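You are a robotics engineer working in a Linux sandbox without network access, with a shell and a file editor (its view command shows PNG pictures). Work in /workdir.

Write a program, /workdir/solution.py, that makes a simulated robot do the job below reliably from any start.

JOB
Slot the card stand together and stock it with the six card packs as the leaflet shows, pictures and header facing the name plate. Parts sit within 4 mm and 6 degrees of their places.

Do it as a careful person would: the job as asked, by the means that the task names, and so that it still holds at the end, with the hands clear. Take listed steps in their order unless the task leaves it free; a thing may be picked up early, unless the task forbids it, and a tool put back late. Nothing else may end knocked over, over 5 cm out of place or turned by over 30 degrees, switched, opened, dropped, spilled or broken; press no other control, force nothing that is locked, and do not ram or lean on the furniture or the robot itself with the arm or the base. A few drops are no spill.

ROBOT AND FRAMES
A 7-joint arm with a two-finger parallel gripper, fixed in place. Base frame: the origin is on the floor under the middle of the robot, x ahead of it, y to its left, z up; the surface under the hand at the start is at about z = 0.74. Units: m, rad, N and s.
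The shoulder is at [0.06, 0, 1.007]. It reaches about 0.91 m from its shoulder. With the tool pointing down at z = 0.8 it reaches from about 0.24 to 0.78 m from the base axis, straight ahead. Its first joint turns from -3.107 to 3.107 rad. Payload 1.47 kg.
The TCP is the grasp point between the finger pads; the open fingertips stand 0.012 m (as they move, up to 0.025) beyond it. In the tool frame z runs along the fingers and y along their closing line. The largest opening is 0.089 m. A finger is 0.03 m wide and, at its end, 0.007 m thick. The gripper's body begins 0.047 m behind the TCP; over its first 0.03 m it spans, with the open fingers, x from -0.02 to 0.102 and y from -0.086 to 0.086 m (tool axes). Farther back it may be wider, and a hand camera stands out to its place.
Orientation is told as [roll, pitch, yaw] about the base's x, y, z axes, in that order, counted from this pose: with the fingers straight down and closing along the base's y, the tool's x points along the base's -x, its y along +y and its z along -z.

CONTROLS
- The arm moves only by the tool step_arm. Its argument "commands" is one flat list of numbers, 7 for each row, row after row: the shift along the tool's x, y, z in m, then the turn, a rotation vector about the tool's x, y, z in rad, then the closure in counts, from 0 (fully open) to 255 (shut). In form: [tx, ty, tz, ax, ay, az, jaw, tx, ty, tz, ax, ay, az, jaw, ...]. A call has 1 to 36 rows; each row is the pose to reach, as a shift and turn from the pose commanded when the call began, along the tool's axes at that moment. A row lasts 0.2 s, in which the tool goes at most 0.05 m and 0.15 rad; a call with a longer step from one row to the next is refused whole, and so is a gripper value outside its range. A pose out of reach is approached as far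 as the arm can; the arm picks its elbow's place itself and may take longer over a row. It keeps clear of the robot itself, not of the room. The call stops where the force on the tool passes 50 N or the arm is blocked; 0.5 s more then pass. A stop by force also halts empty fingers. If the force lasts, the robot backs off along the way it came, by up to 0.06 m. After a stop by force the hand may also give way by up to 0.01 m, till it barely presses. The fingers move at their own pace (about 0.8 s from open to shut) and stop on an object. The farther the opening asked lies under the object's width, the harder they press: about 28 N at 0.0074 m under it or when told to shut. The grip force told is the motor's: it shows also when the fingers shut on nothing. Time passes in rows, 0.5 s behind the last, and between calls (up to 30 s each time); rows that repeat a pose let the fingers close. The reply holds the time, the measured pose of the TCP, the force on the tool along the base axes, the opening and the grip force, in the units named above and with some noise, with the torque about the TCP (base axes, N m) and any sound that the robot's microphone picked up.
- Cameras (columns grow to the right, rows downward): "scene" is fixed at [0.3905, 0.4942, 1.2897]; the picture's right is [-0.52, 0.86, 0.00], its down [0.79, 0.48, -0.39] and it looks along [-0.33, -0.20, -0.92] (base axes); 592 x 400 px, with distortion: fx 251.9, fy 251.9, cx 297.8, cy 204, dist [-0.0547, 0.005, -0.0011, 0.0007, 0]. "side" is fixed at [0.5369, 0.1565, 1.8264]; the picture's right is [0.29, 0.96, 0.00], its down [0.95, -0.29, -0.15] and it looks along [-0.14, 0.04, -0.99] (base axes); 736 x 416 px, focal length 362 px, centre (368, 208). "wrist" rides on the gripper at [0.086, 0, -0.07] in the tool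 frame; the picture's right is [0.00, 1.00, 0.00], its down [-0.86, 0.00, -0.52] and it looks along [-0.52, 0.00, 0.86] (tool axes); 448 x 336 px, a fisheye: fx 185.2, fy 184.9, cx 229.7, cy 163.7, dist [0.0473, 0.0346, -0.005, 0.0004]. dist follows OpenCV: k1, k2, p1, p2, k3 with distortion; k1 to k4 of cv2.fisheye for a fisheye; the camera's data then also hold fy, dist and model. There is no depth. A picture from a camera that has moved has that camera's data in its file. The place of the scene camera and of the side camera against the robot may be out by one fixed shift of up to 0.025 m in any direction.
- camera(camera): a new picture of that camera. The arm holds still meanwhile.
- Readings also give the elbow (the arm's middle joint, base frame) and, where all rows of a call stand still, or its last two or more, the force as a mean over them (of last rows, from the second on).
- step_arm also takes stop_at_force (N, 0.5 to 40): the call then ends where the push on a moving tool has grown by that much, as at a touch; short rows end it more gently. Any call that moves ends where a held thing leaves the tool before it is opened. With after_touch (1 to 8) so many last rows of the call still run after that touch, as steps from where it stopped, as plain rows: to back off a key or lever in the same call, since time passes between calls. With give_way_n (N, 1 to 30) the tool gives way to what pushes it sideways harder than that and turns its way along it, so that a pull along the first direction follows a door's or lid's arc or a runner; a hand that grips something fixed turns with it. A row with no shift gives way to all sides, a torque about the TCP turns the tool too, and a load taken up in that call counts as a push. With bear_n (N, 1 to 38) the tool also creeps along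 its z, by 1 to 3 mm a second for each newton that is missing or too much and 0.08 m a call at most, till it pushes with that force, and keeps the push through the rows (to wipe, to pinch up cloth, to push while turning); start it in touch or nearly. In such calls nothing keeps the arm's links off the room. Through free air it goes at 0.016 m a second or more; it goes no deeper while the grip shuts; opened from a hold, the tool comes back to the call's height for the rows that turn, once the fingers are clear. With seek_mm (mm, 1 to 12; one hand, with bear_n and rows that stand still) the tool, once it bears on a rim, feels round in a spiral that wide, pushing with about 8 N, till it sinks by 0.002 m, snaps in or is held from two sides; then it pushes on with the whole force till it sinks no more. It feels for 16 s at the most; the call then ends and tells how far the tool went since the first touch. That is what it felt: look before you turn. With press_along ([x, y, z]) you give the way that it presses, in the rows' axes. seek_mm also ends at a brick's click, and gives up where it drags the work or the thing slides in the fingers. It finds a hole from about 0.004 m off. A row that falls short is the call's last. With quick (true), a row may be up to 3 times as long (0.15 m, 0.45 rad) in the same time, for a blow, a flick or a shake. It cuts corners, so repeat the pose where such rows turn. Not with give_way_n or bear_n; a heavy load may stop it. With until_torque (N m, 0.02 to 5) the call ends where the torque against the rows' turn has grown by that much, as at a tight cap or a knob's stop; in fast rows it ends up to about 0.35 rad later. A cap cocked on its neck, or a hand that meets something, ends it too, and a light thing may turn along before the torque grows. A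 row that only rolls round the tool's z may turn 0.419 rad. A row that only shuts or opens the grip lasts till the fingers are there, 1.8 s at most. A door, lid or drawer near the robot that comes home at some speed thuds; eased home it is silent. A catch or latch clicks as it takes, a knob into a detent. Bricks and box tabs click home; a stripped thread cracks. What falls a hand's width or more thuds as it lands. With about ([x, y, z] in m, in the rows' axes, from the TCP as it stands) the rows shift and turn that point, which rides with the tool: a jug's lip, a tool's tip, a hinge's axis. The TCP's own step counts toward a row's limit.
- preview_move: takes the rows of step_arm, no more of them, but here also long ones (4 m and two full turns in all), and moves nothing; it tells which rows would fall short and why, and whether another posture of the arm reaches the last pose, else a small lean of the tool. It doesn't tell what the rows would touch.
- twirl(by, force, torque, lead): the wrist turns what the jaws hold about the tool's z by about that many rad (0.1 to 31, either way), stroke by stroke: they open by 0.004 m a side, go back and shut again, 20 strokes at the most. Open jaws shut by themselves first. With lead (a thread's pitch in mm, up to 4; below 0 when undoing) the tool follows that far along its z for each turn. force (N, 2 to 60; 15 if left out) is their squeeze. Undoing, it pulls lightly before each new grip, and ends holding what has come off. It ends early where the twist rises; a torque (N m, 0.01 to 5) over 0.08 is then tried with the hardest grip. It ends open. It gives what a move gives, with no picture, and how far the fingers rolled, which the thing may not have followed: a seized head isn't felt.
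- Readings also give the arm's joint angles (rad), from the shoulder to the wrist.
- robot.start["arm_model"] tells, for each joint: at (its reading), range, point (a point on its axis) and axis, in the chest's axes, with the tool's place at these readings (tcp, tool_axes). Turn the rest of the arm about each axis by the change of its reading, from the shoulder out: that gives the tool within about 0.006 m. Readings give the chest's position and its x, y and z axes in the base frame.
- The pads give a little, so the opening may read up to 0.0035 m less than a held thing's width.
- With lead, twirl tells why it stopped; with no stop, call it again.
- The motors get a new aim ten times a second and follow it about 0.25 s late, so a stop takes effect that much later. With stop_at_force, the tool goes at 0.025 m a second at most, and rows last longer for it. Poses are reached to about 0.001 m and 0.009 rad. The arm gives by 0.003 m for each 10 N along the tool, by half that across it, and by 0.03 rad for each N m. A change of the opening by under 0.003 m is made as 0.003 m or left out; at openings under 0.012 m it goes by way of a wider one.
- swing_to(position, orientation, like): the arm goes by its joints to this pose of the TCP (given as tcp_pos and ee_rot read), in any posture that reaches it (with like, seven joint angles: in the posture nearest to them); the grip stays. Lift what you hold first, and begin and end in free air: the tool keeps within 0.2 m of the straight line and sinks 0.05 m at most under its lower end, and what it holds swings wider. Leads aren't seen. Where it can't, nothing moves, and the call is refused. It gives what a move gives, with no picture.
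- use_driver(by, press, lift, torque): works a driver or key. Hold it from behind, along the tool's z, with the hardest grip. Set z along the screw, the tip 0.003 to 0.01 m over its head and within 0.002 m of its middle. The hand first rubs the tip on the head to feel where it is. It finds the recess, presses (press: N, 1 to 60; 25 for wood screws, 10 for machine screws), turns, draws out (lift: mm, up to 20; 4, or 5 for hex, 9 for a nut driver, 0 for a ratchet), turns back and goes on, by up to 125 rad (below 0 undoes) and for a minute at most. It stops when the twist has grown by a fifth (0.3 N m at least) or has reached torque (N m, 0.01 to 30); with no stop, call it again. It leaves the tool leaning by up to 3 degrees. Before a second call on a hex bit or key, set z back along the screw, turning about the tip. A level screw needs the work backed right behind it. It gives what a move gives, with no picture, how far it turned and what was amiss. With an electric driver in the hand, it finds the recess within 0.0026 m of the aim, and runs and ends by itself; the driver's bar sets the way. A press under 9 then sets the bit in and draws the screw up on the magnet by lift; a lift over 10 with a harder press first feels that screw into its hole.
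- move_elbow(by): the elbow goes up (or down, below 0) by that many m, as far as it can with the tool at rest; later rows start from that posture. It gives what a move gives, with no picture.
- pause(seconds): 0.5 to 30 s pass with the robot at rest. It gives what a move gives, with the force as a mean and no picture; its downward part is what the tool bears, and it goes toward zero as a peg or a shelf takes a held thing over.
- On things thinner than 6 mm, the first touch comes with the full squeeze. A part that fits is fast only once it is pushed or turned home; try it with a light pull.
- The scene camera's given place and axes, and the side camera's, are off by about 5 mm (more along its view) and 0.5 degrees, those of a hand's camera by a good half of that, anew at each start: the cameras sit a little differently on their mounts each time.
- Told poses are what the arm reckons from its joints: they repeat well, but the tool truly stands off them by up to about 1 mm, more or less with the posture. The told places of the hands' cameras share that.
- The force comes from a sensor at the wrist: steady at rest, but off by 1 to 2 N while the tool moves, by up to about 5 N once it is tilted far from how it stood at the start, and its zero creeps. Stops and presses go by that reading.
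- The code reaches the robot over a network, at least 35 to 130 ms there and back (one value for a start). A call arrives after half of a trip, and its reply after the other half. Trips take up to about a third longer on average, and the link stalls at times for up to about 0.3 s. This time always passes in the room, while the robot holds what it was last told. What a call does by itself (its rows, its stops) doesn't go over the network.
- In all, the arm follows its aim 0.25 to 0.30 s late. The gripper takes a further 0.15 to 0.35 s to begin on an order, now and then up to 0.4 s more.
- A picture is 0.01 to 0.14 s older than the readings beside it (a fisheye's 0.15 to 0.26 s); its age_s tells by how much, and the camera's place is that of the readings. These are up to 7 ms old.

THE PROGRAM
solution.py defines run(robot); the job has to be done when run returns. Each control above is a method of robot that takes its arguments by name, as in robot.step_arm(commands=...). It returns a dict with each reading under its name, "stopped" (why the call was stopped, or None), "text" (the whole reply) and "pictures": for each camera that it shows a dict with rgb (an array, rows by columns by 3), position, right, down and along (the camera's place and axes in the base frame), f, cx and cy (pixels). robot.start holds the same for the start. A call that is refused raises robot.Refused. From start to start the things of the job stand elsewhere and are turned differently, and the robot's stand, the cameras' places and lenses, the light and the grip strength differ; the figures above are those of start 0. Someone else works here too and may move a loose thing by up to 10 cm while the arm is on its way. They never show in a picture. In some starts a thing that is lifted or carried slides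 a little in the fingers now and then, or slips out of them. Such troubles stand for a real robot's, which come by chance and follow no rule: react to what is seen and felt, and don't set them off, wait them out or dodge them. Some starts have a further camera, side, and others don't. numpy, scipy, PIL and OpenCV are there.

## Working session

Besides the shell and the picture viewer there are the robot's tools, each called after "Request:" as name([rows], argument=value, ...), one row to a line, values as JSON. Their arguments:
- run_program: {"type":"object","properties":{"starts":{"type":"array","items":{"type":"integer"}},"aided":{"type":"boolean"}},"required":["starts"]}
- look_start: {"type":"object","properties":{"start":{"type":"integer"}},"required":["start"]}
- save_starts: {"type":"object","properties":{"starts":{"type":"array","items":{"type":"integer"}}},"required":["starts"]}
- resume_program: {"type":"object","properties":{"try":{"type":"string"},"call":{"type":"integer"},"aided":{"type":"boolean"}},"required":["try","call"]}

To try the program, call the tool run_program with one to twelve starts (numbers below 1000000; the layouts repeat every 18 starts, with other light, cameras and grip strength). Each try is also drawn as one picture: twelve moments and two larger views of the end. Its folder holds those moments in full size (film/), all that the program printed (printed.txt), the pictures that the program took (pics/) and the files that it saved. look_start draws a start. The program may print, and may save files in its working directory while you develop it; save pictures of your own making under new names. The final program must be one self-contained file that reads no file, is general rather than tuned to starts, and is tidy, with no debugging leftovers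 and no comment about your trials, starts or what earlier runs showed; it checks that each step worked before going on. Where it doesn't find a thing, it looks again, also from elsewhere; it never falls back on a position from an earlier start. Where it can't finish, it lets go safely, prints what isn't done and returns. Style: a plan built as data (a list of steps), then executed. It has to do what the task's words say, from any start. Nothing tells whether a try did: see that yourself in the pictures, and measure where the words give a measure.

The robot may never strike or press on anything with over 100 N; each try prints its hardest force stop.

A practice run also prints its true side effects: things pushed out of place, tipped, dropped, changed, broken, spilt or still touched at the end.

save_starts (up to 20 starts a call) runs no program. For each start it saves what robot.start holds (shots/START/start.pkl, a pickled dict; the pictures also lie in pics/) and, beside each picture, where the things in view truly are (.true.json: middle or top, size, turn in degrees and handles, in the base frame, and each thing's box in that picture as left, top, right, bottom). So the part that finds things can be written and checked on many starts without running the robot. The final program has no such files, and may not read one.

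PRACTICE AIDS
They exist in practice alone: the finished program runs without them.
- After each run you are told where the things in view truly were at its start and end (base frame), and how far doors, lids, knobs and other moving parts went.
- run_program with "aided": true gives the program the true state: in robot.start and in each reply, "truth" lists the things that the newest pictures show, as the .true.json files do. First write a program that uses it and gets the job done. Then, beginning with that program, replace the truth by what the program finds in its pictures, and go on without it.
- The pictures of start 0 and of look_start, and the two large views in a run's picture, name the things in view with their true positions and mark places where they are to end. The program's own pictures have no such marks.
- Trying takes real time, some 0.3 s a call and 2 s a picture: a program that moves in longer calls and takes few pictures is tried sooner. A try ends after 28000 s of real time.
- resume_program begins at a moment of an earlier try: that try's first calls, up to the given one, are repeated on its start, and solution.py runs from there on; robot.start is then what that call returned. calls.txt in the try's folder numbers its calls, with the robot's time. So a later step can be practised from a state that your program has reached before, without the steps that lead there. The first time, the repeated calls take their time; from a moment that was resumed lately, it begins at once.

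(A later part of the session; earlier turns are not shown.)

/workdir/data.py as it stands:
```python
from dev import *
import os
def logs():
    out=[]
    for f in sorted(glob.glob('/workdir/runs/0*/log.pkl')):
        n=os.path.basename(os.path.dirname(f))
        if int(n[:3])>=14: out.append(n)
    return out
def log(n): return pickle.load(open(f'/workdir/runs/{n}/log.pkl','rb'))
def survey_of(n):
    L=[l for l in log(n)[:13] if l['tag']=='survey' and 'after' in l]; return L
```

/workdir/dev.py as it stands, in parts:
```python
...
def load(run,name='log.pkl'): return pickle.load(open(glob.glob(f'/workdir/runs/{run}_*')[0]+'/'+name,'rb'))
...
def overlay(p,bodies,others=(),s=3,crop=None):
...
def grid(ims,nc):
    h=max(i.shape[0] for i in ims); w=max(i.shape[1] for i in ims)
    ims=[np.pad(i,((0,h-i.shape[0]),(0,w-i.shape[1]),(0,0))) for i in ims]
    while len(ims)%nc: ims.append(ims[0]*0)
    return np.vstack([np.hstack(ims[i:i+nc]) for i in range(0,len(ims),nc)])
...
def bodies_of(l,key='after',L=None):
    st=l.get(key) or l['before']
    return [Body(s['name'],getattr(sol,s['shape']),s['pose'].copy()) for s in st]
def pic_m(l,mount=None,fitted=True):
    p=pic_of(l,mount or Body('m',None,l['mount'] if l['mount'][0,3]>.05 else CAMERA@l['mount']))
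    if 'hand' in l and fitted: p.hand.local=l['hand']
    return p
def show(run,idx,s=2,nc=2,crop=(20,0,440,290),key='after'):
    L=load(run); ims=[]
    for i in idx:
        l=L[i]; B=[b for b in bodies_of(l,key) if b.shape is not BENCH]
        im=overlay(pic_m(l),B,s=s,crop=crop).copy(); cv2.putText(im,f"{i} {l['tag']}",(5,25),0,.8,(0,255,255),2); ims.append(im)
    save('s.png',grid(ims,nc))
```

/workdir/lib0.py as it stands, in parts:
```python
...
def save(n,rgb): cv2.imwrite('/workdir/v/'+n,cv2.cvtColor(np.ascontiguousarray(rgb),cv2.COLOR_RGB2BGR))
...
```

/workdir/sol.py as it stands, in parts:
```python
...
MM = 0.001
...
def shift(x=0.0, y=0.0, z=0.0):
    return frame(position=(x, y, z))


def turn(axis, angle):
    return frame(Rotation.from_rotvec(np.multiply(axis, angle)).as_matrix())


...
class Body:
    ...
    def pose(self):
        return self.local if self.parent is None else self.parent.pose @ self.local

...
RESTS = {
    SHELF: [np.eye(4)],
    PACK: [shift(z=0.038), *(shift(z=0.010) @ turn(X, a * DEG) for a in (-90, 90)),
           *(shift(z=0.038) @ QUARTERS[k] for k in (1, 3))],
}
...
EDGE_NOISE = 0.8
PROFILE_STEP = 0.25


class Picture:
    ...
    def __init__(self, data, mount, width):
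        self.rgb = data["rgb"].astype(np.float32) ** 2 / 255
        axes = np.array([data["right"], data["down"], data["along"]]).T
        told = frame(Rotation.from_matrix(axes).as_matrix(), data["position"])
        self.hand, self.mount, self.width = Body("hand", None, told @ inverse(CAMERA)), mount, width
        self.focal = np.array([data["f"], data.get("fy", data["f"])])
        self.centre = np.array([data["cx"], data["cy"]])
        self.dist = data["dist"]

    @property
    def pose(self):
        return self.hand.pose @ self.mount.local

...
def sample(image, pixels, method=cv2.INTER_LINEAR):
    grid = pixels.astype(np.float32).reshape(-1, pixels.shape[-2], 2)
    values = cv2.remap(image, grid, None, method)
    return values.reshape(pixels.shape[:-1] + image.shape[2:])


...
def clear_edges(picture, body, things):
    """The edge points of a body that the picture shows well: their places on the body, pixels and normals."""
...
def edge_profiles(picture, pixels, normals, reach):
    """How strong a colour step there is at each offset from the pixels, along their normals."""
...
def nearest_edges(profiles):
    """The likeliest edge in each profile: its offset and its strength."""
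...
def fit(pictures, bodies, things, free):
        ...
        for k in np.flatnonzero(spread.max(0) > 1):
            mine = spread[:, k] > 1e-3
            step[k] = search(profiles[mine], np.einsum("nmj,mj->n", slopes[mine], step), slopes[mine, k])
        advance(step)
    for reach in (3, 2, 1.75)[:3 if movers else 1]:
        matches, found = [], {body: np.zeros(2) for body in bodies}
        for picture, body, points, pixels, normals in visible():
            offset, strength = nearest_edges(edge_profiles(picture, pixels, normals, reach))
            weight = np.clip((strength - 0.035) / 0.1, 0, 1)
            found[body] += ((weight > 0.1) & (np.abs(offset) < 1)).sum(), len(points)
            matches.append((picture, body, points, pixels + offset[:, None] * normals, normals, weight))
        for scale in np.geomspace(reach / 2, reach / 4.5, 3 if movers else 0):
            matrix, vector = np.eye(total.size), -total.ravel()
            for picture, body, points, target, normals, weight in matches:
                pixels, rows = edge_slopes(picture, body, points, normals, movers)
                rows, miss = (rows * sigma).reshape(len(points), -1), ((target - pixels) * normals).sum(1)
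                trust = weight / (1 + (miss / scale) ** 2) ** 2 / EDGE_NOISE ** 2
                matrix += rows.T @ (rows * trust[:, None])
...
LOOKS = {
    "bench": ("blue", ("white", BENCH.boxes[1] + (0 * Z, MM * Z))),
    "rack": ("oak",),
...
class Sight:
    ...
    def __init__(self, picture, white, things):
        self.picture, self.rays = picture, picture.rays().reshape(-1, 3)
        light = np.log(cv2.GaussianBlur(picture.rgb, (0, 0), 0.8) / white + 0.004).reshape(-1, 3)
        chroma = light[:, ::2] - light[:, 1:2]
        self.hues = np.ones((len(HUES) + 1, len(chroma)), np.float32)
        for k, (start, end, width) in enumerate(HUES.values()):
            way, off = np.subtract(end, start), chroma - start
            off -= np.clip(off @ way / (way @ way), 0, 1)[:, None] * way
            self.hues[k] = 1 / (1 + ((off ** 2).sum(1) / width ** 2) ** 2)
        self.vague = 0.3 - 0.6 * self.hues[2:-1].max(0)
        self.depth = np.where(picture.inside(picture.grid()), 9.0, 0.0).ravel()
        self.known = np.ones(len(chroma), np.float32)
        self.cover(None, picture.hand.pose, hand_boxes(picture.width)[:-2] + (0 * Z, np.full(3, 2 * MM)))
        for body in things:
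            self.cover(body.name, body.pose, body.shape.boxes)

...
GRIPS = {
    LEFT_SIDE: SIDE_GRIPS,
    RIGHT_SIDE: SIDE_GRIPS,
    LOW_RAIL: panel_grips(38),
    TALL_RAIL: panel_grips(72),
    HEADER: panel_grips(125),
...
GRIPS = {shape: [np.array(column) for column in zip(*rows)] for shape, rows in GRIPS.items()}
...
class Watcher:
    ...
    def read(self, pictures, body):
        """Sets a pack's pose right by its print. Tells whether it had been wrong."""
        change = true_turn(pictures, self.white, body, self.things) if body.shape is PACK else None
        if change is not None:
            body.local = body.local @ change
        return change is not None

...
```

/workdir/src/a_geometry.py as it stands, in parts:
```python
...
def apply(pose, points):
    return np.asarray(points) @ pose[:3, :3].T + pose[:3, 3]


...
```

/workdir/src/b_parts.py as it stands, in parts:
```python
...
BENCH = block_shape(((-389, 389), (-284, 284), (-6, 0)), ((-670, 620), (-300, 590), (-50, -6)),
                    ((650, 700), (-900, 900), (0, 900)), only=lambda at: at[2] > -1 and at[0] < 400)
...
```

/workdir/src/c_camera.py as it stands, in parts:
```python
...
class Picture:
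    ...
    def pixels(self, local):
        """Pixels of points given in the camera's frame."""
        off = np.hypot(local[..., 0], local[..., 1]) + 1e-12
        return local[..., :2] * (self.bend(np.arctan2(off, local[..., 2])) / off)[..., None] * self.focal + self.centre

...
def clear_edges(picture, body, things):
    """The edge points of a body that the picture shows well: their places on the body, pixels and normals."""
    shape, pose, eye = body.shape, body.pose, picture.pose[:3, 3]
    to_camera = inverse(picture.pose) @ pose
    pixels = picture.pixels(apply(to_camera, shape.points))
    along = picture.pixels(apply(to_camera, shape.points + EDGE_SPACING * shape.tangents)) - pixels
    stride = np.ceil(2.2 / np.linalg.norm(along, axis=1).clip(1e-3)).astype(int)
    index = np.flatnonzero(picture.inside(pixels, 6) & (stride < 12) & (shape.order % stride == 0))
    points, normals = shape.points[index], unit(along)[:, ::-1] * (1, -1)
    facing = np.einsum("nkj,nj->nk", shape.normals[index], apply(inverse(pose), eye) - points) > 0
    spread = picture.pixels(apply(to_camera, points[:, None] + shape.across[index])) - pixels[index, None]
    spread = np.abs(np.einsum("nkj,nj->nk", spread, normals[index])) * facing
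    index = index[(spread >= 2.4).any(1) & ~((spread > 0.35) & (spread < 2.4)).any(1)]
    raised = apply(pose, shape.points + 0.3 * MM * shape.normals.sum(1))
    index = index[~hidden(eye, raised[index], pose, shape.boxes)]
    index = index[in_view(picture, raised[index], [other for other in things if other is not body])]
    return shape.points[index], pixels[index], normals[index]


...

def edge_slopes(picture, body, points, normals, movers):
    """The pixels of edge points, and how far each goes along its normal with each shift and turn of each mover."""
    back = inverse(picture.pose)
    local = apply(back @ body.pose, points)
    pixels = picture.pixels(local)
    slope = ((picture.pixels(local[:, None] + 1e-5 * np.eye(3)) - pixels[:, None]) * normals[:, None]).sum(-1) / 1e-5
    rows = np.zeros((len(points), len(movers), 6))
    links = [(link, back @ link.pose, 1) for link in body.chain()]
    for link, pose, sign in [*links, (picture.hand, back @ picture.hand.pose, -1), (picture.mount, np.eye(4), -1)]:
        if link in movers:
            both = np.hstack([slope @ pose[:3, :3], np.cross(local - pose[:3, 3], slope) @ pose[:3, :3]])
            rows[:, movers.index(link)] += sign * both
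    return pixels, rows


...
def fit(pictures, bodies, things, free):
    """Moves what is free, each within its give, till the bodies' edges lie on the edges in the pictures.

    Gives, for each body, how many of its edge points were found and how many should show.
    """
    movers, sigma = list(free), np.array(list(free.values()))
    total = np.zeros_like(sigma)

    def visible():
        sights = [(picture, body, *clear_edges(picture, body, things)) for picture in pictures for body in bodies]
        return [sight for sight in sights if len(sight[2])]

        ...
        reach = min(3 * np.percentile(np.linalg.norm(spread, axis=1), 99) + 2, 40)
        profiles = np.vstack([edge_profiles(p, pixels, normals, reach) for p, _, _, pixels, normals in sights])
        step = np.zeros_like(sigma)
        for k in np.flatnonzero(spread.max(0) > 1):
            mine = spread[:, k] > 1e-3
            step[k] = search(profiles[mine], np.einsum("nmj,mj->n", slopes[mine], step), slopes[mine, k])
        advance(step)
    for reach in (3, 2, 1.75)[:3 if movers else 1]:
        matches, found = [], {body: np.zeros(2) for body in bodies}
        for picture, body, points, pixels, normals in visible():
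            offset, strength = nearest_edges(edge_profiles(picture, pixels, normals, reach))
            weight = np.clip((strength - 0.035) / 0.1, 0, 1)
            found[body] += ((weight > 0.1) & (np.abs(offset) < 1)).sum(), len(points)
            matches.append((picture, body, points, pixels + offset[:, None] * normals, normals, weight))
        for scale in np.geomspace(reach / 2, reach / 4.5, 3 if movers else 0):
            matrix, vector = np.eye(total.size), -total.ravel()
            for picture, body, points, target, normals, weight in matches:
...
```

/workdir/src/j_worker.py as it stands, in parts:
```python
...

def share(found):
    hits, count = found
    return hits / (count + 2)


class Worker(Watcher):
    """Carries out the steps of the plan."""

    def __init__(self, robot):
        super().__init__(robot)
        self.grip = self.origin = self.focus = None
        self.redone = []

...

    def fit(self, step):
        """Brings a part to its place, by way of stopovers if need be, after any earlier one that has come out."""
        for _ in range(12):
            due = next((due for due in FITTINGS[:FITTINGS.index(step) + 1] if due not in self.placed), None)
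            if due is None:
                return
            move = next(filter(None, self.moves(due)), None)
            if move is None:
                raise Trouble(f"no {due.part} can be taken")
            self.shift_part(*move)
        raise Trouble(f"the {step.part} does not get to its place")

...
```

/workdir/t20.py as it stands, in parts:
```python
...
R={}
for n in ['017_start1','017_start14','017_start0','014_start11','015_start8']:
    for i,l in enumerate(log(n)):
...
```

```bash
cd /workdir && head -32 runs/018_start10/detail.txt | cut -c1-220; echo ...; grep -n -A42 "move shelf" runs/018_start10/detail.txt | tail -60 | cut -c1-220
```

```text
  >> 1.8 [] None
  find rack True 7 0.48,0.91#0 0.07,0.60#1 0.07,0.60#2 n5 4s [228.4 322.1 746.    0.   -0.  -44.1]
  find plinth True 7 1.27,0.97#0 1.16,0.96#1 n2 1s [ 436.4  242.5  764.    -0.     0.  -129.3]
adjust 10 #11 -1.7 1.1 -3.1 0.3 0.0 0.2 rack:0.98 low :0.88 tall:0.89 tall:0.88 left:0.90 righ:0.89 head:0.93 plin:1.00
  find strawberry pack True 10 0.45,0.87#0 0.45,0.87#1 0.45,0.88#3 n5 1s [597.7  52.9 784.8 109.5 142.5  -0.6]
  find strawberry pack True 10 0.38,0.87#3 0.38,0.87#0 0.37,0.87#1 n5 1s [ 699.1 -126.4  784.2  -71.2   61.3   84. ]
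  find sunflower pack True 10 0.57,0.95#4 0.57,0.94#0 0.55,0.93#3 n5 1s [531.  -17.7 784.8  42.8 174.4  -0.7]
  find sunflower pack True 10 0.57,0.94#1 0.56,0.94#3 0.56,0.94#0 n5 1s [736.5  25.9 785.   -0.   -0.4 -54.8]
  find rose pack True 10 0.66,0.94#0 0.65,0.93#3 0.62,0.92#1 n5 1s [635.4 109.  784.8  63.3 167.8  -0.4]
  find rose pack True 10 0.64,0.93#1 0.64,0.93#0 0.64,0.93#3 n5 1s [714.3 -41.5 785.3  77.5 -63.7  78.5]
  find shelf True 10 1.12,0.94#0 1.12,0.94#1 1.06,0.95#3 n5 2s [726.8 117.6 747.8  -0.4  -0.3 -44.4]
  find shelf True 10 1.06,0.95#1 1.05,0.95#0 0.83,0.92#2 n5 2s [589.  335.3 747.9   0.4  -0.2 -44.1]
  find shelf True 10 0.83,0.93#0 0.83,0.92#1 -0.03,0.00#2 n5 2s [ 868.4  179.4  748.5    1.    -1.8 -105.2]
adjust 10 #11 -1.5 1.0 -2.9 0.3 -0.1 0.2 rack:0.98 low :0.86 tall:0.90 tall:0.88 left:0.90 righ:0.90 head:0.93 plin:1.00 stra:0.94 stra:0.97 sunf:0.96 sunf:0.96 rose:0.95 rose:0.96 shel:0.98 shel:0.98 shel:0.97
move left side final w5 lean 0>0
11 t76 take left side 0.89/153 d[0.3 0.1 0.1 -0.2 -0.1 -0.1] hand[0.6 -0.1 0.6] 
  feel False -0.1 0.2 0.3 0.1 -0.0 -0.1 | -0.2 0.2 0.0
12 t81 take left side 0.90/102 d[-0.0 0.1 0.1 -0.0 -0.0 0.1] hand[0.7 -0.2 0.9] 
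13 t89 measure_load left side 0.88/99 d[0.1 0.2 -0.4 0.0 -0.0 -0.0] hand[-0.1 0.2 0.8] 
  >> 92.6 ["stopped in row 8: the force on the tool changed by as much as was asked; the commanded pose now lies on the row's line, as far along as the tool got"] stopped in row 8: the force on the tool changed by as muc
  feel True -0.3 -0.3 -5.8 0.0 0.1 0.0 | -0.3 0.4 0.2
14 t96 put left side 0.94/154 d[0.6 0.3 0.6 -0.2 -0.2 -0.1] hand[-0.1 0.1 0.5] 
move right side final w5 lean 0>0
15 t102 take right side 0.88/155 d[0.5 0.2 0.1 -0.1 -0.1 0.2] hand[0.5 0.3 0.5] low rail:57/88
  feel False -0.0 -0.1 -0.1 -0.1 -0.1 -0.3 | -0.2 0.2 -0.3
16 t107 take right side 0.89/100 d[-0.2 -0.1 0.1 0.0 0.1 -0.0] hand[0.8 -0.1 0.8] 
17 t114 measure_load right side 0.84/101 d[0.1 0.3 1.0 -0.1 0.0 0.2] hand[-0.5 -0.6 0.5] 
  feel True -0.9 0.8 -7.0 -0.0 0.2 -0.1 | -0.3 -0.1 0.6
18 t121 put right side 0.83/104 d[-1.1 -0.6 -0.8 0.6 -2.3 0.5] hand[-0.4 -0.4 0.2] 
adjust 3 #22 -1.5 1.0 -2.9 0.3 -0.1 0.2 rack:0.99 low :0.91 tall:0.86 tall:0.96 left:0.91 righ:0.92 head:0.92 plin:0.97 stra:0.86 stra:0.00 sunf:0.99 sunf:0.00 rose:0.93 rose:0.00 shel:0.95 shel:0.98 shel:0.92
adjust 3 #22 -1.5 1.0 -2.9 0.3 -0.1 0.2 rack:1.00 low :0.91 tall:0.88 tall:0.96 left:0.92 righ:0.92 head:0.94 plin:0.96 stra:0.88 stra:0.00 sunf:0.99 sunf:0.00 rose:0.93 rose:0.00 shel:0.95 shel:0.98 shel:0.92
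** review right side redo ['right side']
...
72-44 t285 take shelf 0.97/130 d[-0.1 -0.0 0.1 0.1 0.2 -0.2] hand[-1.4 -0.8 1.2] 
73-45 t302 measure_load shelf 0.98/214 d[-0.1 -0.9 1.2 0.3 -0.0 0.2] hand[0.2 0.2 0.8] 
74-  feel False -0.8 -0.1 -0.0 -0.0 0.2 -0.1 | 0.0 0.2 -0.6
75-46 t305 measure_load shelf 0.99/214 d[-0.0 -0.2 0.1 0.2 -0.0 0.1] hand[-0.2 0.7 -0.2] 
76-  feel False -0.3 -0.0 -0.3 0.0 0.1 0.2 | -0.6 1.1 -0.5
77-  feel True -1.6 0.1 -8.3 0.0 -0.1 0.2 | -0.6 1.3 0.2
78-47 t313 put shelf 0.94/70 d[0.0 0.5 1.1 -0.1 0.1 -0.1] hand[0.4 0.7 0.1] 
79:move shelf final w4 lean 0>0
80-48 t320 take shelf 0.98/98 d[-0.6 -1.9 0.1 -0.0 -0.0 -0.0] hand[-0.0 -0.6 0.6] 
81-  feel False -0.9 -0.2 0.2 0.2 0.0 -0.1 | 0.1 0.6 -0.2
82-49 t325 take shelf 0.95/78 d[0.1 -0.1 1.2 -0.0 -0.1 -0.2] hand[-0.5 -0.5 0.6] 
83-50 t335 measure_load shelf 0.94/106 d[-0.2 0.4 0.5 -0.1 0.1 -0.0] hand[0.6 0.5 0.9] 
84-  feel False 0.1 0.3 0.2 0.2 -0.2 0.1 | -0.1 0.5 -0.6
85-51 t338 measure_load shelf 0.94/81 d[0.1 0.2 -0.1 -0.0 0.1 0.0] hand[0.2 0.8 1.4] 
86-  feel False -0.0 0.7 0.1 0.1 -0.2 0.2 | -0.2 1.0 -0.6
87-  feel True 0.1 1.3 -6.7 0.1 -0.3 0.1 | 0.3 0.8 0.2
88-52 t347 put shelf 0.89/79 d[-0.3 -0.0 0.4 -0.3 -0.2 0.0] hand[0.3 0.7 1.4] 
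89:move shelf final w4 lean 37>35
90-53 t356 take shelf 0.96/229 d[-7.2 0.3 -0.1 -0.2 -0.0 0.3] hand[-2.7 -0.7 1.5] 
91-  feel False 0.1 0.1 0.3 0.2 -0.0 0.1 | 0.1 0.6 -0.8
92-** t361 #54 TROUBLE the fingers missed the shelf None z0.814
93-  File "solution.py", line 1614, in fit
94-    self.shift_part(*move)
95-    ~~~~~~~~~~~~~~~^^^^^^^
96-  File "solution.py", line 1739, in shift_part
97-    super().shift_part(body, grip, goal, step)
98-    ~~~~~~~~~~~~~~~~~~^^^^^^^^^^^^^^^^^^^^^^^^
99-  File "solution.py", line 1574, in shift_part
100-    if self.take(body, grip):
101-       ~~~~~~~~~^^^^^^^^^^^^
102-  File "solution.py", line 1507, in take
103-    raise Trouble(f"the fingers missed the {body.name}")
104-
105-  feel False 0.5 -0.0 -0.0 0.2 0.1 0.0 | 0.1 0.5 -0.6
106-adjust 3 #57 -1.5 1.0 -2.9 0.3 -0.1 0.2 rack:1.00 low :1.00 tall:0.56 tall:0.97 left:0.59 righ:0.92 head:0.89 plin:0.92 stra:0.96 stra:0.96 sunf:0.91 sunf:0.99 rose:0.96 rose:0.93 shel:0.00 shel:0.00 shel:0.74
107-adjust 3 #57 -1.5 1.0 -2.9 0.3 -0.1 0.2 rack:1.00 low :1.00 tall:0.57 tall:0.97 left:0.65 righ:0.92 head:0.91 plin:0.93 stra:0.97 stra:0.98 sunf:0.91 sunf:0.99 rose:0.96 rose:0.95 shel:0.00 shel:0.00 shel:0.81
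108-** t378 #57 TROUBLE no shelf can be taken None z0.961
109-  File "solution.py", line 1655, in attempt
110-    return action(step) if step.part else action()
111-           ~~~~~~^^^^^^
112-  File "solution.py", line 1613, in fit
113-    raise Trouble(f"no {due.part} can be taken")
114-
115-  feel False -0.1 -0.2 -0.9 0.2 -0.0 -0.1 | 0.0 0.3 -0.6
116-adjust 3 #60 -1.5 1.0 -2.9 0.3 -0.1 0.2 rack:1.00 low :1.00 tall:0.65 tall:1.00 left:0.59 righ:0.92 head:0.91 plin:0.98 stra:0.96 stra:0.98 sunf:0.95 sunf:0.97 rose:0.96 rose:0.96 shel:0.00 shel:0.00 shel:0.78
117-adjust 3 #60 -1.5 1.0 -2.9 0.3 -0.1 0.2 rack:1.00 low :0.86 tall:0.65 tall:1.00 left:0.63 righ:0.91 head:0.91 plin:0.98 stra:0.96 stra:0.99 sunf:0.95 sunf:0.98 rose:0.96 rose:0.93 shel:0.00 shel:0.00 shel:0.75
118-** t401 #60 TROUBLE no shelf can be taken None z0.962
119-  File "solution.py", line 1655, in attempt
120-    return action(step) if step.part else action()
121-           ~~~~~~^^^^^^
122-  File "solution.py", line 1613, in fit
123-    raise Trouble(f"no {due.part} can be taken")
124-
125-  feel False -0.5 -0.3 -0.2 -0.1 -0.1 0.1 | 0.0 0.5 -0.4
126-adjust 3 #63 -1.5 1.0 -2.9 0.3 -0.1 0.2 rack:1.00 low :1.00 tall:0.61 tall:0.98 left:0.65 righ:0.85 head:0.94 plin:0.96 stra:0.97 stra:0.96 sunf:0.95 sunf:0.99 rose:0.96 rose:0.94 shel:0.00 shel:0.00 shel:0.74
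127-adjust 3 #63 -1.5 1.0 -2.9 0.3 -0.1 0.2 rack:1.00 low :1.00 tall:0.64 tall:0.98 left:0.63 righ:0.88 head:0.92 plin:0.97 stra:0.97 stra:0.94 sunf:0.95 sunf:0.99 rose:0.95 rose:0.94 shel:0.00 shel:0.00 shel:0.72
128-** t424 #63 TROUBLE no shelf can be taken None z0.961
129-  File "solution.py", line 1655, in attempt
130-    return action(step) if step.part else action()
131-           ~~~~~~^^^^^^
```

```bash
cd /workdir && head -20 runs/018_start7/detail.txt | cut -c1-220; echo ...; grep -n -m1 -A42 "move rose" runs/018_start7/detail.txt | cut -c1-220
```

```text
  >> 2.0 [] None
  find rack True 7 0.62,0.97#0 0.10,0.69#2 0.10,0.69#3 n5 4s [292.2 390.6 746.   -0.   -0.  -46.8]
  find plinth True 7 1.27,0.98#0 1.27,0.98#1 1.17,0.98#2 n3 1s [486.  252.7 764.    0.   -0.  -41.7]
adjust 10 #11 -0.6 -0.2 -7.1 0.1 0.3 -0.2 rack:0.99 low :0.99 tall:0.95 tall:0.96 left:0.97 righ:0.97 head:0.99 plin:1.00
  find strawberry pack True 10 0.57,0.94#0 0.57,0.95#4 0.57,0.94#1 n5 1s [865.2  63.5 784.7 -10.  179.4  -0.1]
  find strawberry pack True 10 0.58,0.95#3 0.57,0.95#1 0.57,0.95#0 n5 1s [ 635.    14.9  784.3 -161.7   78.4   -0.4]
  find sunflower pack True 10 1.01,0.95#0 0.98,0.95#2 0.98,0.95#3 n5 1s [698.   66.5 784.7 -65.6 167.5  -0.1]
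  find sunflower pack True 10 0.85,0.97#0 0.85,0.97#1 0.85,0.97#2 n5 1s [ 677.4  144.9  784.5    0.1    0.1 -142.7]
  find rose pack True 10 0.86,0.97#0 0.85,0.97#2 0.84,0.97#1 n5 1s [742.3 -53.4 784.7  42.7 -82.7  43.4]
  find rose pack True 10 0.15,0.78#11 0.14,0.76#12 0.13,0.75#19 n30 11s [343.6 749.4 756.1 -85.6  30.  -25.1]
  find shelf True 10 1.38,0.97#2 1.37,0.97#3 1.26,0.94#0 n5 2s [605.1 380.7 747.3   0.   -0.1  91.5]
  find shelf True 10 1.25,0.94#0 1.24,0.94#1 0.02,0.00#3 n5 2s [781.6 164.8 747.3  -0.2   0.1 -46.8]
  find shelf True 10 0.81,0.94#0 0.78,0.93#1 -0.00,0.00#2 n5 2s [911.3 187.8 748.2   0.1  -0.5  87. ]
read turned strawberry pack
read turned rose pack
adjust 10 #11 -0.8 -0.2 -7.2 0.1 0.3 -0.2 rack:0.99 low :0.98 tall:0.95 tall:0.97 left:0.97 righ:0.97 head:0.99 plin:1.00 stra:0.97 stra:0.98 sunf:0.99 sunf:0.98 rose:1.00 rose:0.83 shel:0.98 shel:0.96 shel:0.98
move left side final w5 lean 0>0
11 t82 take left side 0.91/109 d[-0.3 -0.0 0.1 -0.1 0.1 -0.4] hand[-1.4 -0.8 0.7] 
  feel False -0.3 0.5 0.2 -0.2 -0.0 0.2 | 0.0 0.3 0.0
12 t87 take left side 0.88/115 d[-0.1 -0.0 0.2 0.1 0.6 0.3] hand[-1.5 -0.6 1.1] 
...
97:move rose pack final w76 lean 65>25
98-54 t444 take rose pack 0.70/139 d[0.5 -1.6 -1.6 1.0 -1.4 -0.1] hand[-1.9 -0.3 -0.0] 
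99-** read turned rose pack
100-** move rose pack aside w76 lean 29>30
101-55 t465 take rose pack 0.80/116 d[-3.1 1.7 -0.6 0.2 -1.9 -0.1] hand[0.5 -0.6 1.3] 
102-** read turned rose pack
103-** move rose pack aside w76 lean 65>25
104-56 t489 take rose pack 0.65/142 d[-0.5 -1.7 2.5 -1.1 -0.3 -0.8] hand[-0.2 -1.1 2.7] 
105-  feel False -0.6 0.4 0.3 -0.4 0.2 -0.2 | 1.2 1.7 -0.6
106-** t494 #57 TROUBLE the fingers missed the rose pack None z0.769
107-  File "solution.py", line 1614, in fit
108-    self.shift_part(*move)
109-    ~~~~~~~~~~~~~~~^^^^^^^
110-  File "solution.py", line 1739, in shift_part
111-    super().shift_part(body, grip, goal, step)
112-    ~~~~~~~~~~~~~~~~~~^^^^^^^^^^^^^^^^^^^^^^^^
113-  File "solution.py", line 1574, in shift_part
114-    if self.take(body, grip):
115-       ~~~~~~~~~^^^^^^^^^^^^
116-  File "solution.py", line 1507, in take
117-    raise Trouble(f"the fingers missed the {body.name}")
118-
119-  feel False -0.3 -0.2 -0.2 -0.3 0.2 -0.2 | 1.2 2.1 -0.3
120-adjust 3 #60 -0.8 -0.2 -7.2 0.1 0.3 -0.2 rack:0.99 low :0.83 tall:0.96 tall:0.88 left:0.94 righ:0.93 head:0.96 plin:0.97 stra:0.94 stra:1.00 sunf:1.00 sunf:1.00 rose:1.00 rose:0.75 shel:1.00 shel:0.89 shel:1.00
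121-adjust 3 #60 -0.8 -0.2 -7.2 0.1 0.3 -0.2 rack:0.99 low :0.83 tall:1.00 tall:0.88 left:0.95 righ:0.93 head:0.96 plin:0.97 stra:0.96 stra:1.00 sunf:1.00 sunf:1.00 rose:1.00 rose:0.73 shel:1.00 shel:0.89 shel:1.00
122-** move rose pack aside w76 lean 65>25
123-60 t544 take rose pack 0.67/141 d[-1.1 -0.0 -1.0 -0.0 -0.2 1.3] hand[1.3 -2.1 1.7] 
124-** read turned rose pack
125-move rose pack final w76 lean 64>25
126-61 t549 take rose pack 0.66/142 d[-0.7 0.1 0.7 0.4 -1.1 0.4] hand[1.5 -1.8 1.6] 
127-** read turned rose pack
128-** move rose pack aside w76 lean 29>30
129-62 t571 take rose pack 0.81/116 d[1.1 -1.5 2.2 -0.4 0.5 -0.4] hand[-2.3 -1.4 0.2] 
130-  feel False -0.1 -0.0 -0.1 0.1 0.1 -0.3 | 0.0 1.2 -0.6
131-** t576 #63 TROUBLE the fingers missed the rose pack None z0.778
132-  File "solution.py", line 1614, in fit
133-    self.shift_part(*move)
134-    ~~~~~~~~~~~~~~~^^^^^^^
135-  File "solution.py", line 1739, in shift_part
136-    super().shift_part(body, grip, goal, step)
137-    ~~~~~~~~~~~~~~~~~~^^^^^^^^^^^^^^^^^^^^^^^^
138-  File "solution.py", line 1574, in shift_part
139-    if self.take(body, grip):
```

```bash
cd /workdir && cat >> dev.py <<'E'
def shown(run,idx,s=2,nc=2,crop=(20,0,440,290),key='after',marks=True):
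    L=pickle.load(open(f'/workdir/runs/{run}/log.pkl','rb')); ims=[]
    for i in idx:
        l=L[i]; B=[b for b in bodies_of(l,key) if b.shape is not BENCH] if marks else []
        im=overlay(pic_m(l),B,s=s,crop=crop).copy(); cv2.putText(im,f"{i} {l['tag']}",(5,25),0,.8,(0,255,255),2); ims.append(im)
    save('s.png',grid(ims,nc))
E
python3 -c "
from dev import *
L=pickle.load(open('runs/018_start10/log.pkl','rb'))
last=None
for i,l in enumerate(L):
    t=[x['centre'] for x in l['truth'] if 'shelf' in x['name'] and x['centre'][0]>.85]
    if t and t!=last: print(i,l['t'],t); last=t
shown('018_start10',[53,54,55,56])"
```

```text
0 1.8 [[0.869, 0.179, 0.772]]
53 356.1 [[0.884, 0.232, 0.772]]
```

View /workdir/v/s.png

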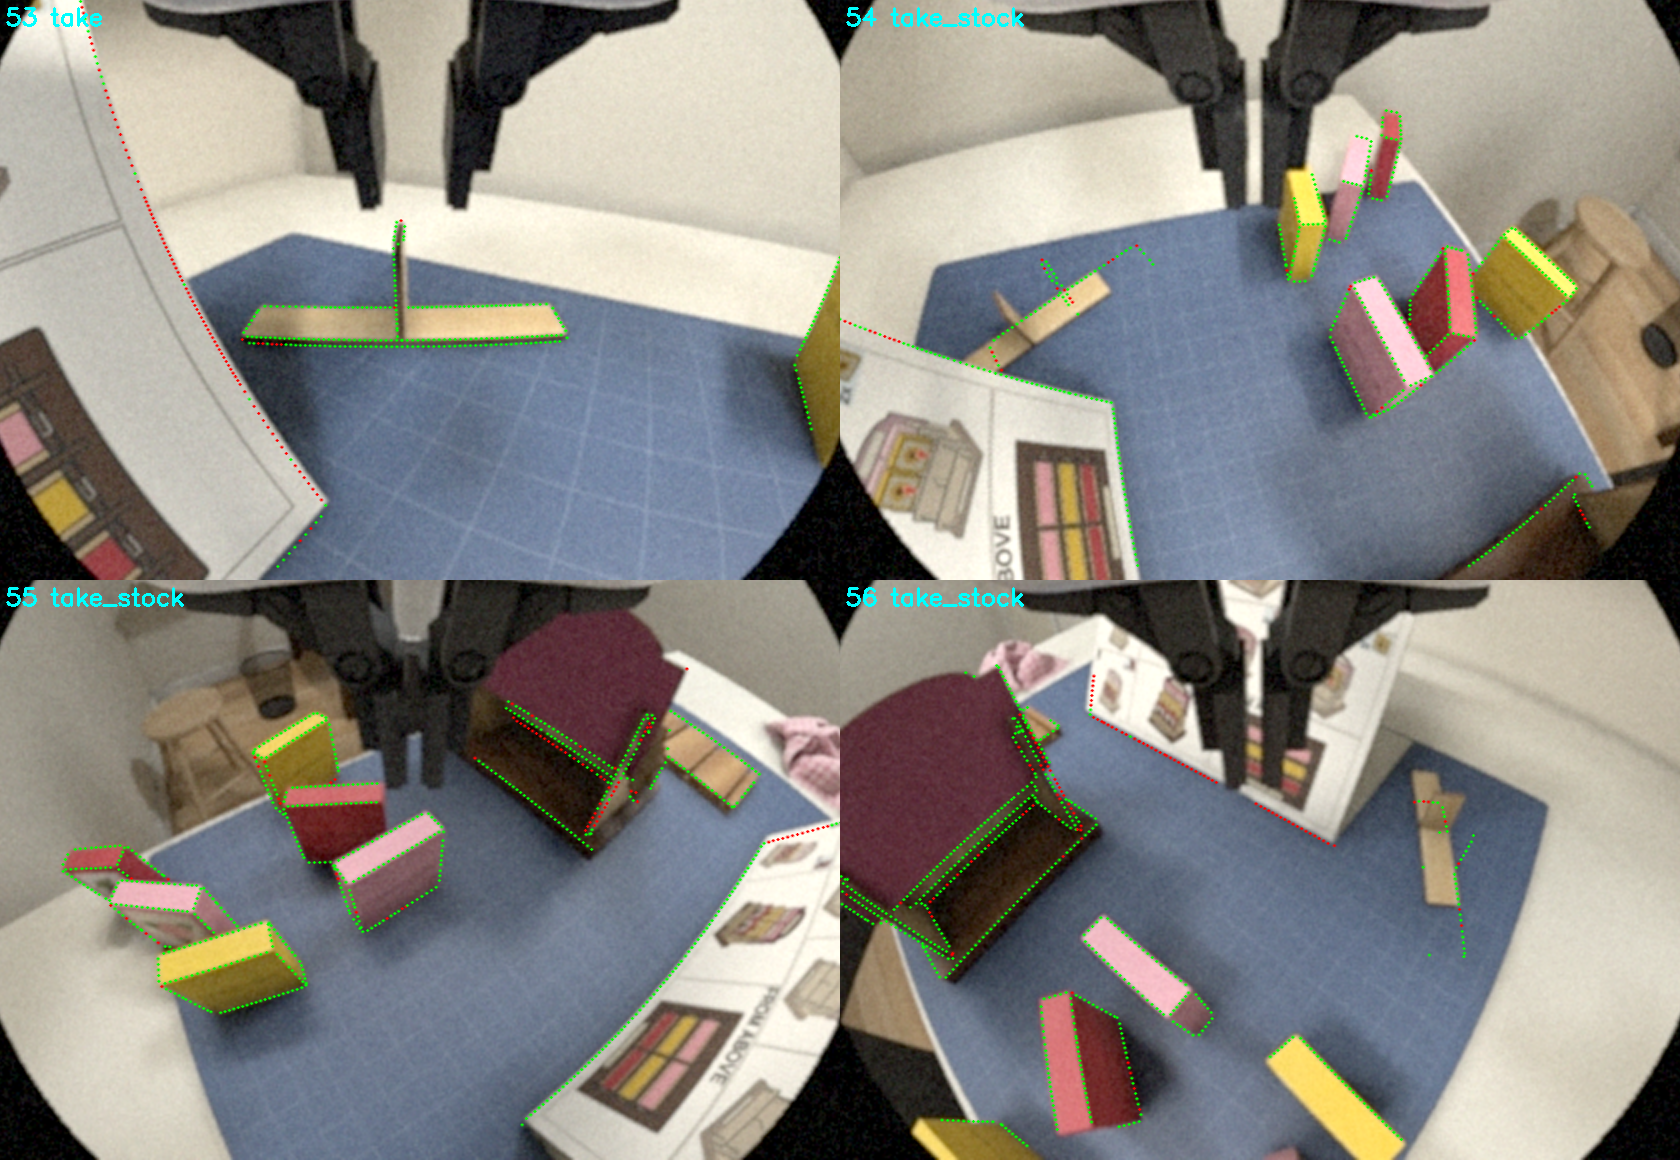

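```bash
cd /workdir
cat > t21.py <<'E'
from data import *
rng=np.random.default_rng(0)
ims=[]
for n in ['018_start10','018_start7','017_start1','017_start14','017_start16','015_start2','015_start8','017_start0']:
    L=log(n); out=[]
    for l in L[3:30:9]:
        p=pic_m(l); px=rng.uniform((60,60),(390,280),(1500,2)); a=rng.uniform(0,6.3,1500); nr=np.c_[np.cos(a),np.sin(a)]
        s=edge_profiles(p,px,nr,0.25)[:,1]; lev=sample(cv2.blur(p.rgb.mean(-1),(5,5)),px[None])[0]
        out.append([np.median(s[(lev>a)&(lev<=b)]) if ((lev>a)&(lev<=b)).sum()>30 else np.nan for a,b in ((1,6),(6,15),(15,30),(30,60),(60,120),(120,250))])
    print(n,np.nanmedian(out,0))
E
python3 t21.py 2>/dev/null; python3 -c "
from dev import *
shown('018_start7',[1,2,3,4,5,6,7,8,9],s=1,nc=3,crop=None,marks=False)"
```

```text
018_start10 [0.062 0.05  0.041 0.102 0.021   nan]
018_start7 [0.077 0.063 0.053 0.047 0.027 0.017]
017_start1 [0.04  0.041 0.032 0.055 0.072   nan]
017_start14 [0.046 0.035 0.035 0.03  0.009 0.011]
017_start16 [0.046 0.031 0.025 0.122 0.018 0.007]
015_start2 [0.038 0.039 0.036 0.026 0.15  0.013]
015_start8 [0.073 0.064 0.045 0.042 0.023   nan]
017_start0 [0.047 0.044 0.038 0.067 0.02    nan]
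```

View /workdir/v/s.png

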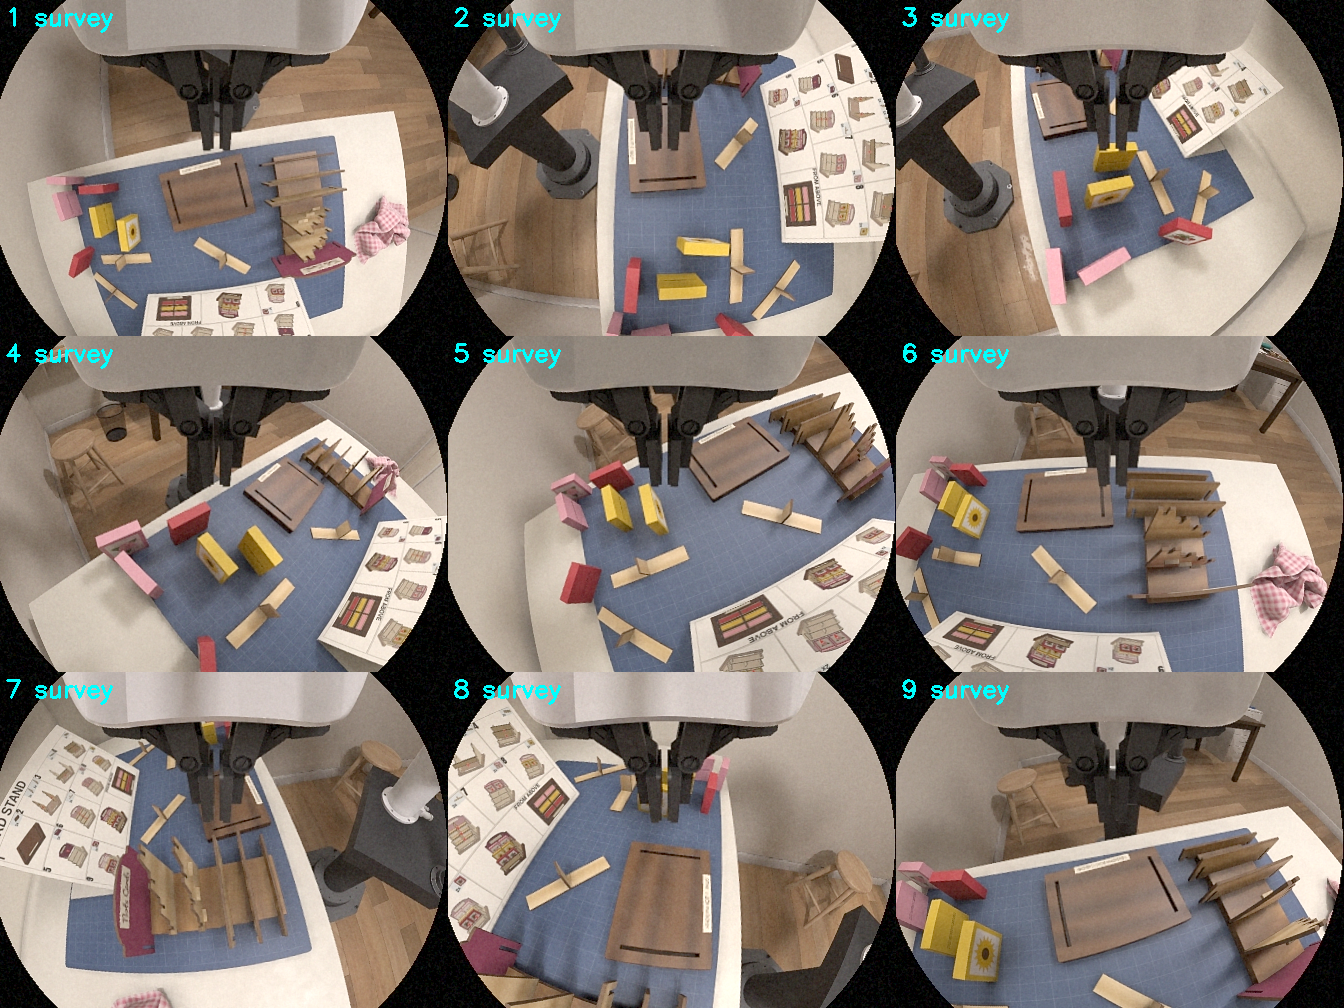

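```bash
cd /workdir && python3 - <<'E'
s=open('/workdir/src/c_camera.py').read()
s=s.replace('''        self.dist = data["dist"]
''','''        self.dist = data["dist"]
        spots = self.grid()[60:280:7, 70:380:7].reshape(-1, 2)
        self.grain = np.percentile(edge_profiles(self, spots, np.tile((0.6, 0.8), (len(spots), 1)), PROFILE_STEP), 45)
''')
s=s.replace('''            weight = np.clip((strength - 0.035) / 0.1, 0, 1)
            found[body] += ((weight > 0.1) & (np.abs(offset) < 1)).sum(), len(points)''','''            weight = np.clip((strength - 1.2 * picture.grain) / 0.1, 0, 1)
            found[body] += ((strength > KK * picture.grain) & (np.abs(offset) < OO)).sum(), len(points)''')
s=s.replace("PROFILE_STEP = 0.25\n","PROFILE_STEP = 0.25\nKK, OO = 2.2, 1\n")
open('/workdir/src/c_camera.py','w').write(s)
s=open('/workdir/src/d_finder.py').read()
s=s.replace("        self.known = np.ones(len(chroma), np.float32)\n","        self.known = 1 - self.hues[5:-1].max(0)\n")
s=s.replace('''"bench": ("blue", ("white", BENCH.boxes[1] + (0 * Z, MM * Z))),''','''"bench": ("white", ("blue", BENCH.boxes[0] + (0 * Z, np.full(3, 0.1 * MM)))),''')
open('/workdir/src/d_finder.py','w').write(s)
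E
cat > t22.py <<'E'
from data import *
import sol
rng=np.random.default_rng(0)
C=[]
for n in ['018_start10','018_start7','017_start1','017_start14','015_start8']:
    L=log(n)
    for l in L[11:53:2]:
        if 'after' not in l: continue
        p=pic_m(l); B=bodies_of(l)
        for k,(b,s) in enumerate(zip(B,l['after'])):
            if k<2 or (n=='018_start7' and b.pose[1,3]>.7) or (n=='015_start8' and 'straw' in b.name): continue
            kind='held' if s['held'] else 'placed' if s['placed'] else 'loose' if b.shape in RESTS else 'panel' if b.shape in GRIPS else 'fix'
            for wrong in (0,1):
                T=b.local
                if wrong: a=rng.uniform(0,6.3); b.local=shift(*(rng.uniform(.015,.08)*np.array([np.cos(a),np.sin(a),0])))@T@turn(Z,rng.normal()*.2)
                i,px,nr=clear_edges(p,b,B); b.local=T
                if len(i)>=25: o,st=nearest_edges(edge_profiles(p,px,nr,1.75)); C.append((kind,wrong,o,st/p.grain,n,p.grain))
print({c[4]:round(c[5],3) for c in C})
for K,O in ((1.5,1),(2.2,1),(2.2,.7),(3,1),(3,.7),(4,1)):
    print(K,O,end=' ')
    for kind in ('loose','panel','held','placed','fix'):
        f=lambda w:[((np.abs(o)<O)&(st>K)).mean() for k,x,o,st,*_ in C if k==kind and x==w]
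        print(kind,np.percentile(f(0),(1,10,50)).round(2),np.percentile(f(1),(50,95)).round(2),end=' ')
    print()
E
python3 t22.py
```

```text
{'018_start10': np.float32(0.046), '018_start7': np.float32(0.048), '017_start1': np.float32(0.03), '017_start14': np.float32(0.036), '015_start8': np.float32(0.054)}
1.5 1 loose [0.74 0.91 0.98] [0.39 0.61] panel [0.66 0.86 0.96] [0.4  0.61] held [0.82 0.86 0.96] [0.38 0.55] placed [0.47 0.81 0.94] [0.41 0.62] fix [0.61 0.88 0.98] [0.35 0.57] 
2.2 1 loose [0.71 0.91 0.98] [0.27 0.5 ] panel [0.66 0.84 0.96] [0.26 0.5 ] held [0.75 0.81 0.95] [0.22 0.41] placed [0.46 0.75 0.92] [0.26 0.52] fix [0.6  0.86 0.98] [0.21 0.49] 
2.2 0.7 loose [0.59 0.84 0.96] [0.19 0.36] panel [0.48 0.71 0.88] [0.19 0.36] held [0.63 0.72 0.88] [0.16 0.31] placed [0.27 0.59 0.85] [0.18 0.35] fix [0.46 0.73 0.95] [0.15 0.36] 
3 1 loose [0.71 0.9  0.98] [0.18 0.43] panel [0.56 0.79 0.94] [0.17 0.48] held [0.65 0.75 0.94] [0.14 0.3 ] placed [0.45 0.65 0.89] [0.17 0.43] fix [0.58 0.85 0.98] [0.15 0.42] 
3 0.7 loose [0.59 0.83 0.95] [0.13 0.32] panel [0.43 0.67 0.87] [0.11 0.31] held [0.57 0.67 0.88] [0.11 0.23] placed [0.16 0.54 0.81] [0.12 0.3 ] fix [0.42 0.7  0.95] [0.11 0.29] 
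4 1 loose [0.7  0.86 0.97] [0.13 0.39] panel [0.41 0.69 0.92] [0.12 0.41] held [0.58 0.68 0.91] [0.1  0.24] placed [0.4  0.55 0.86] [0.12 0.36] fix [0.47 0.84 0.97] [0.11 0.36] 
```

```bash
cd /workdir && python3 - <<'E'
s=open('/workdir/src/c_camera.py').read()
s=s.replace("KK, OO = 2.2, 1\n","")
s=s.replace('"""The edge points of a body that the picture shows well: their places on the body, pixels and normals."""','"""The edge points of a body that the picture shows well: their numbers, pixels and normals."""')
s=s.replace("    return shape.points[index], pixels[index], normals[index]","    return index, pixels[index], normals[index]")
s=s.replace("def edge_slopes(picture, body, points, normals, movers):","def edge_slopes(picture, body, index, normals, movers):")
s=s.replace("    local = apply(back @ body.pose, points)\n","    local = apply(back @ body.pose, body.shape.points[index])\n")
s=s.replace("rows = np.zeros((len(points), len(movers), 6))","rows = np.zeros((len(index), len(movers), 6))")
a=s.index("def fit(")
t=s[a:].replace("points,","index,").replace("len(points)","len(index)")
t=t.replace("{body: np.zeros(2) for body in bodies}","{body: np.zeros((2, 3)) for body in bodies}")
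t=t.replace('''            found[body] += ((strength > KK * picture.grain) & (np.abs(offset) < OO)).sum(), len(index)''','''            axes = np.abs(body.shape.tangents[index]).argmax(1)
            found[body] += np.bincount(axes, (strength > 2.5 * picture.grain) & (np.abs(offset) < 1), 3), np.bincount(axes, None, 3)''')
t=t.replace("Gives, for each body, how many of its edge points were found and how many should show.","Gives, for each body, how many of its edge points were found and how many should show, for the edges along each axis.")
s=s[:a]+t+'''

def share(found):
    hits, count = found.sum(1)
    return hits / (count + 2)


def amiss(found, least):
    """Whether too few edges were found, in all or along one axis, for a thing to be where it was looked for."""
    hits, count = found
    return hits.sum() + 5 < least * count.sum() or (hits + 3 < 0.75 * least * count).any()
'''
open('/workdir/src/c_camera.py','w').write(s)
s=open('/workdir/src/j_worker.py').read()
s=s.replace('''def share(found):
    hits, count = found
    return hits / (count + 2)


''','')
open('/workdir/src/j_worker.py','w').write(s)
s=open('/workdir/dev.py').read()
s=s.replace("ss>.045","ss>2.5*p.grain")
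open('/workdir/dev.py','w').write(s)
E
cat > t22.py <<'E'
from data import *
rng=np.random.default_rng(0)
C=[]
for n in ['018_start10','018_start7','017_start1','017_start14','015_start8','017_start0']:
    L=log(n)
    for i,l in list(enumerate(L))[11:53:2]:
        if 'after' not in l: continue
        p=pic_m(l); B=bodies_of(l)
        for k,(b,s) in enumerate(zip(B,l['after'])):
            if k<2 or (n=='018_start7' and b.pose[1,3]>.7) or (n=='015_start8' and 'straw' in b.name): continue
            kind='held' if s['held'] else 'placed' if s['placed'] else 'loose' if b.shape in RESTS else 'panel' if b.shape in GRIPS else 'fix'
            for wrong in (0,1,2):
                T=b.local
                if wrong==1: a=rng.uniform(0,6.3); b.local=shift(*(rng.uniform(.015,.08)*np.array([np.cos(a),np.sin(a),0])))@T@turn(Z,rng.normal()*.2)
                if wrong==2: b.local=T@shift(rng.uniform(.015,.05))
                f=fit([p],[b],B,{})[b]; b.local=T
                if f[1].sum()>=25: C.append((kind,wrong,f,n,i,b.name))
for least in (.4,.5,.6,.7):
    print(least,[(kind,[round(float(np.mean([amiss(c[2],least) for c in C if c[:2]==(kind,w)])),3) for w in range(3)]) for kind in ('loose','panel','held','placed','fix')])
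print([(c[3:],c[2].tolist()) for c in C if c[:2]==('loose',0) and amiss(c[2],.6)])
E
python3 t22.py
```

```text
0.4 [('loose', [0.0, 0.774, 0.464]), ('panel', [0.005, 0.832, 0.512]), ('held', [0.0, 0.919, 0.6]), ('placed', [0.013, 0.772, 0.632]), ('fix', [0.006, 0.904, 0.794])]
0.5 [('loose', [0.0, 0.895, 0.663]), ('panel', [0.005, 0.924, 0.615]), ('held', [0.0, 1.0, 0.6]), ('placed', [0.013, 0.947, 0.741]), ('fix', [0.006, 0.972, 0.857])]
0.6 [('loose', [0.0, 0.972, 0.814]), ('panel', [0.01, 0.978, 0.761]), ('held', [0.0, 1.0, 0.631]), ('placed', [0.025, 0.98, 0.82]), ('fix', [0.018, 0.989, 0.899])]
0.7 [('loose', [0.003, 0.993, 0.9]), ('panel', [0.021, 0.989, 0.829]), ('held', [0.0, 1.0, 0.662]), ('placed', [0.068, 0.996, 0.849]), ('fix', [0.042, 0.994, 0.952])]
[]
```

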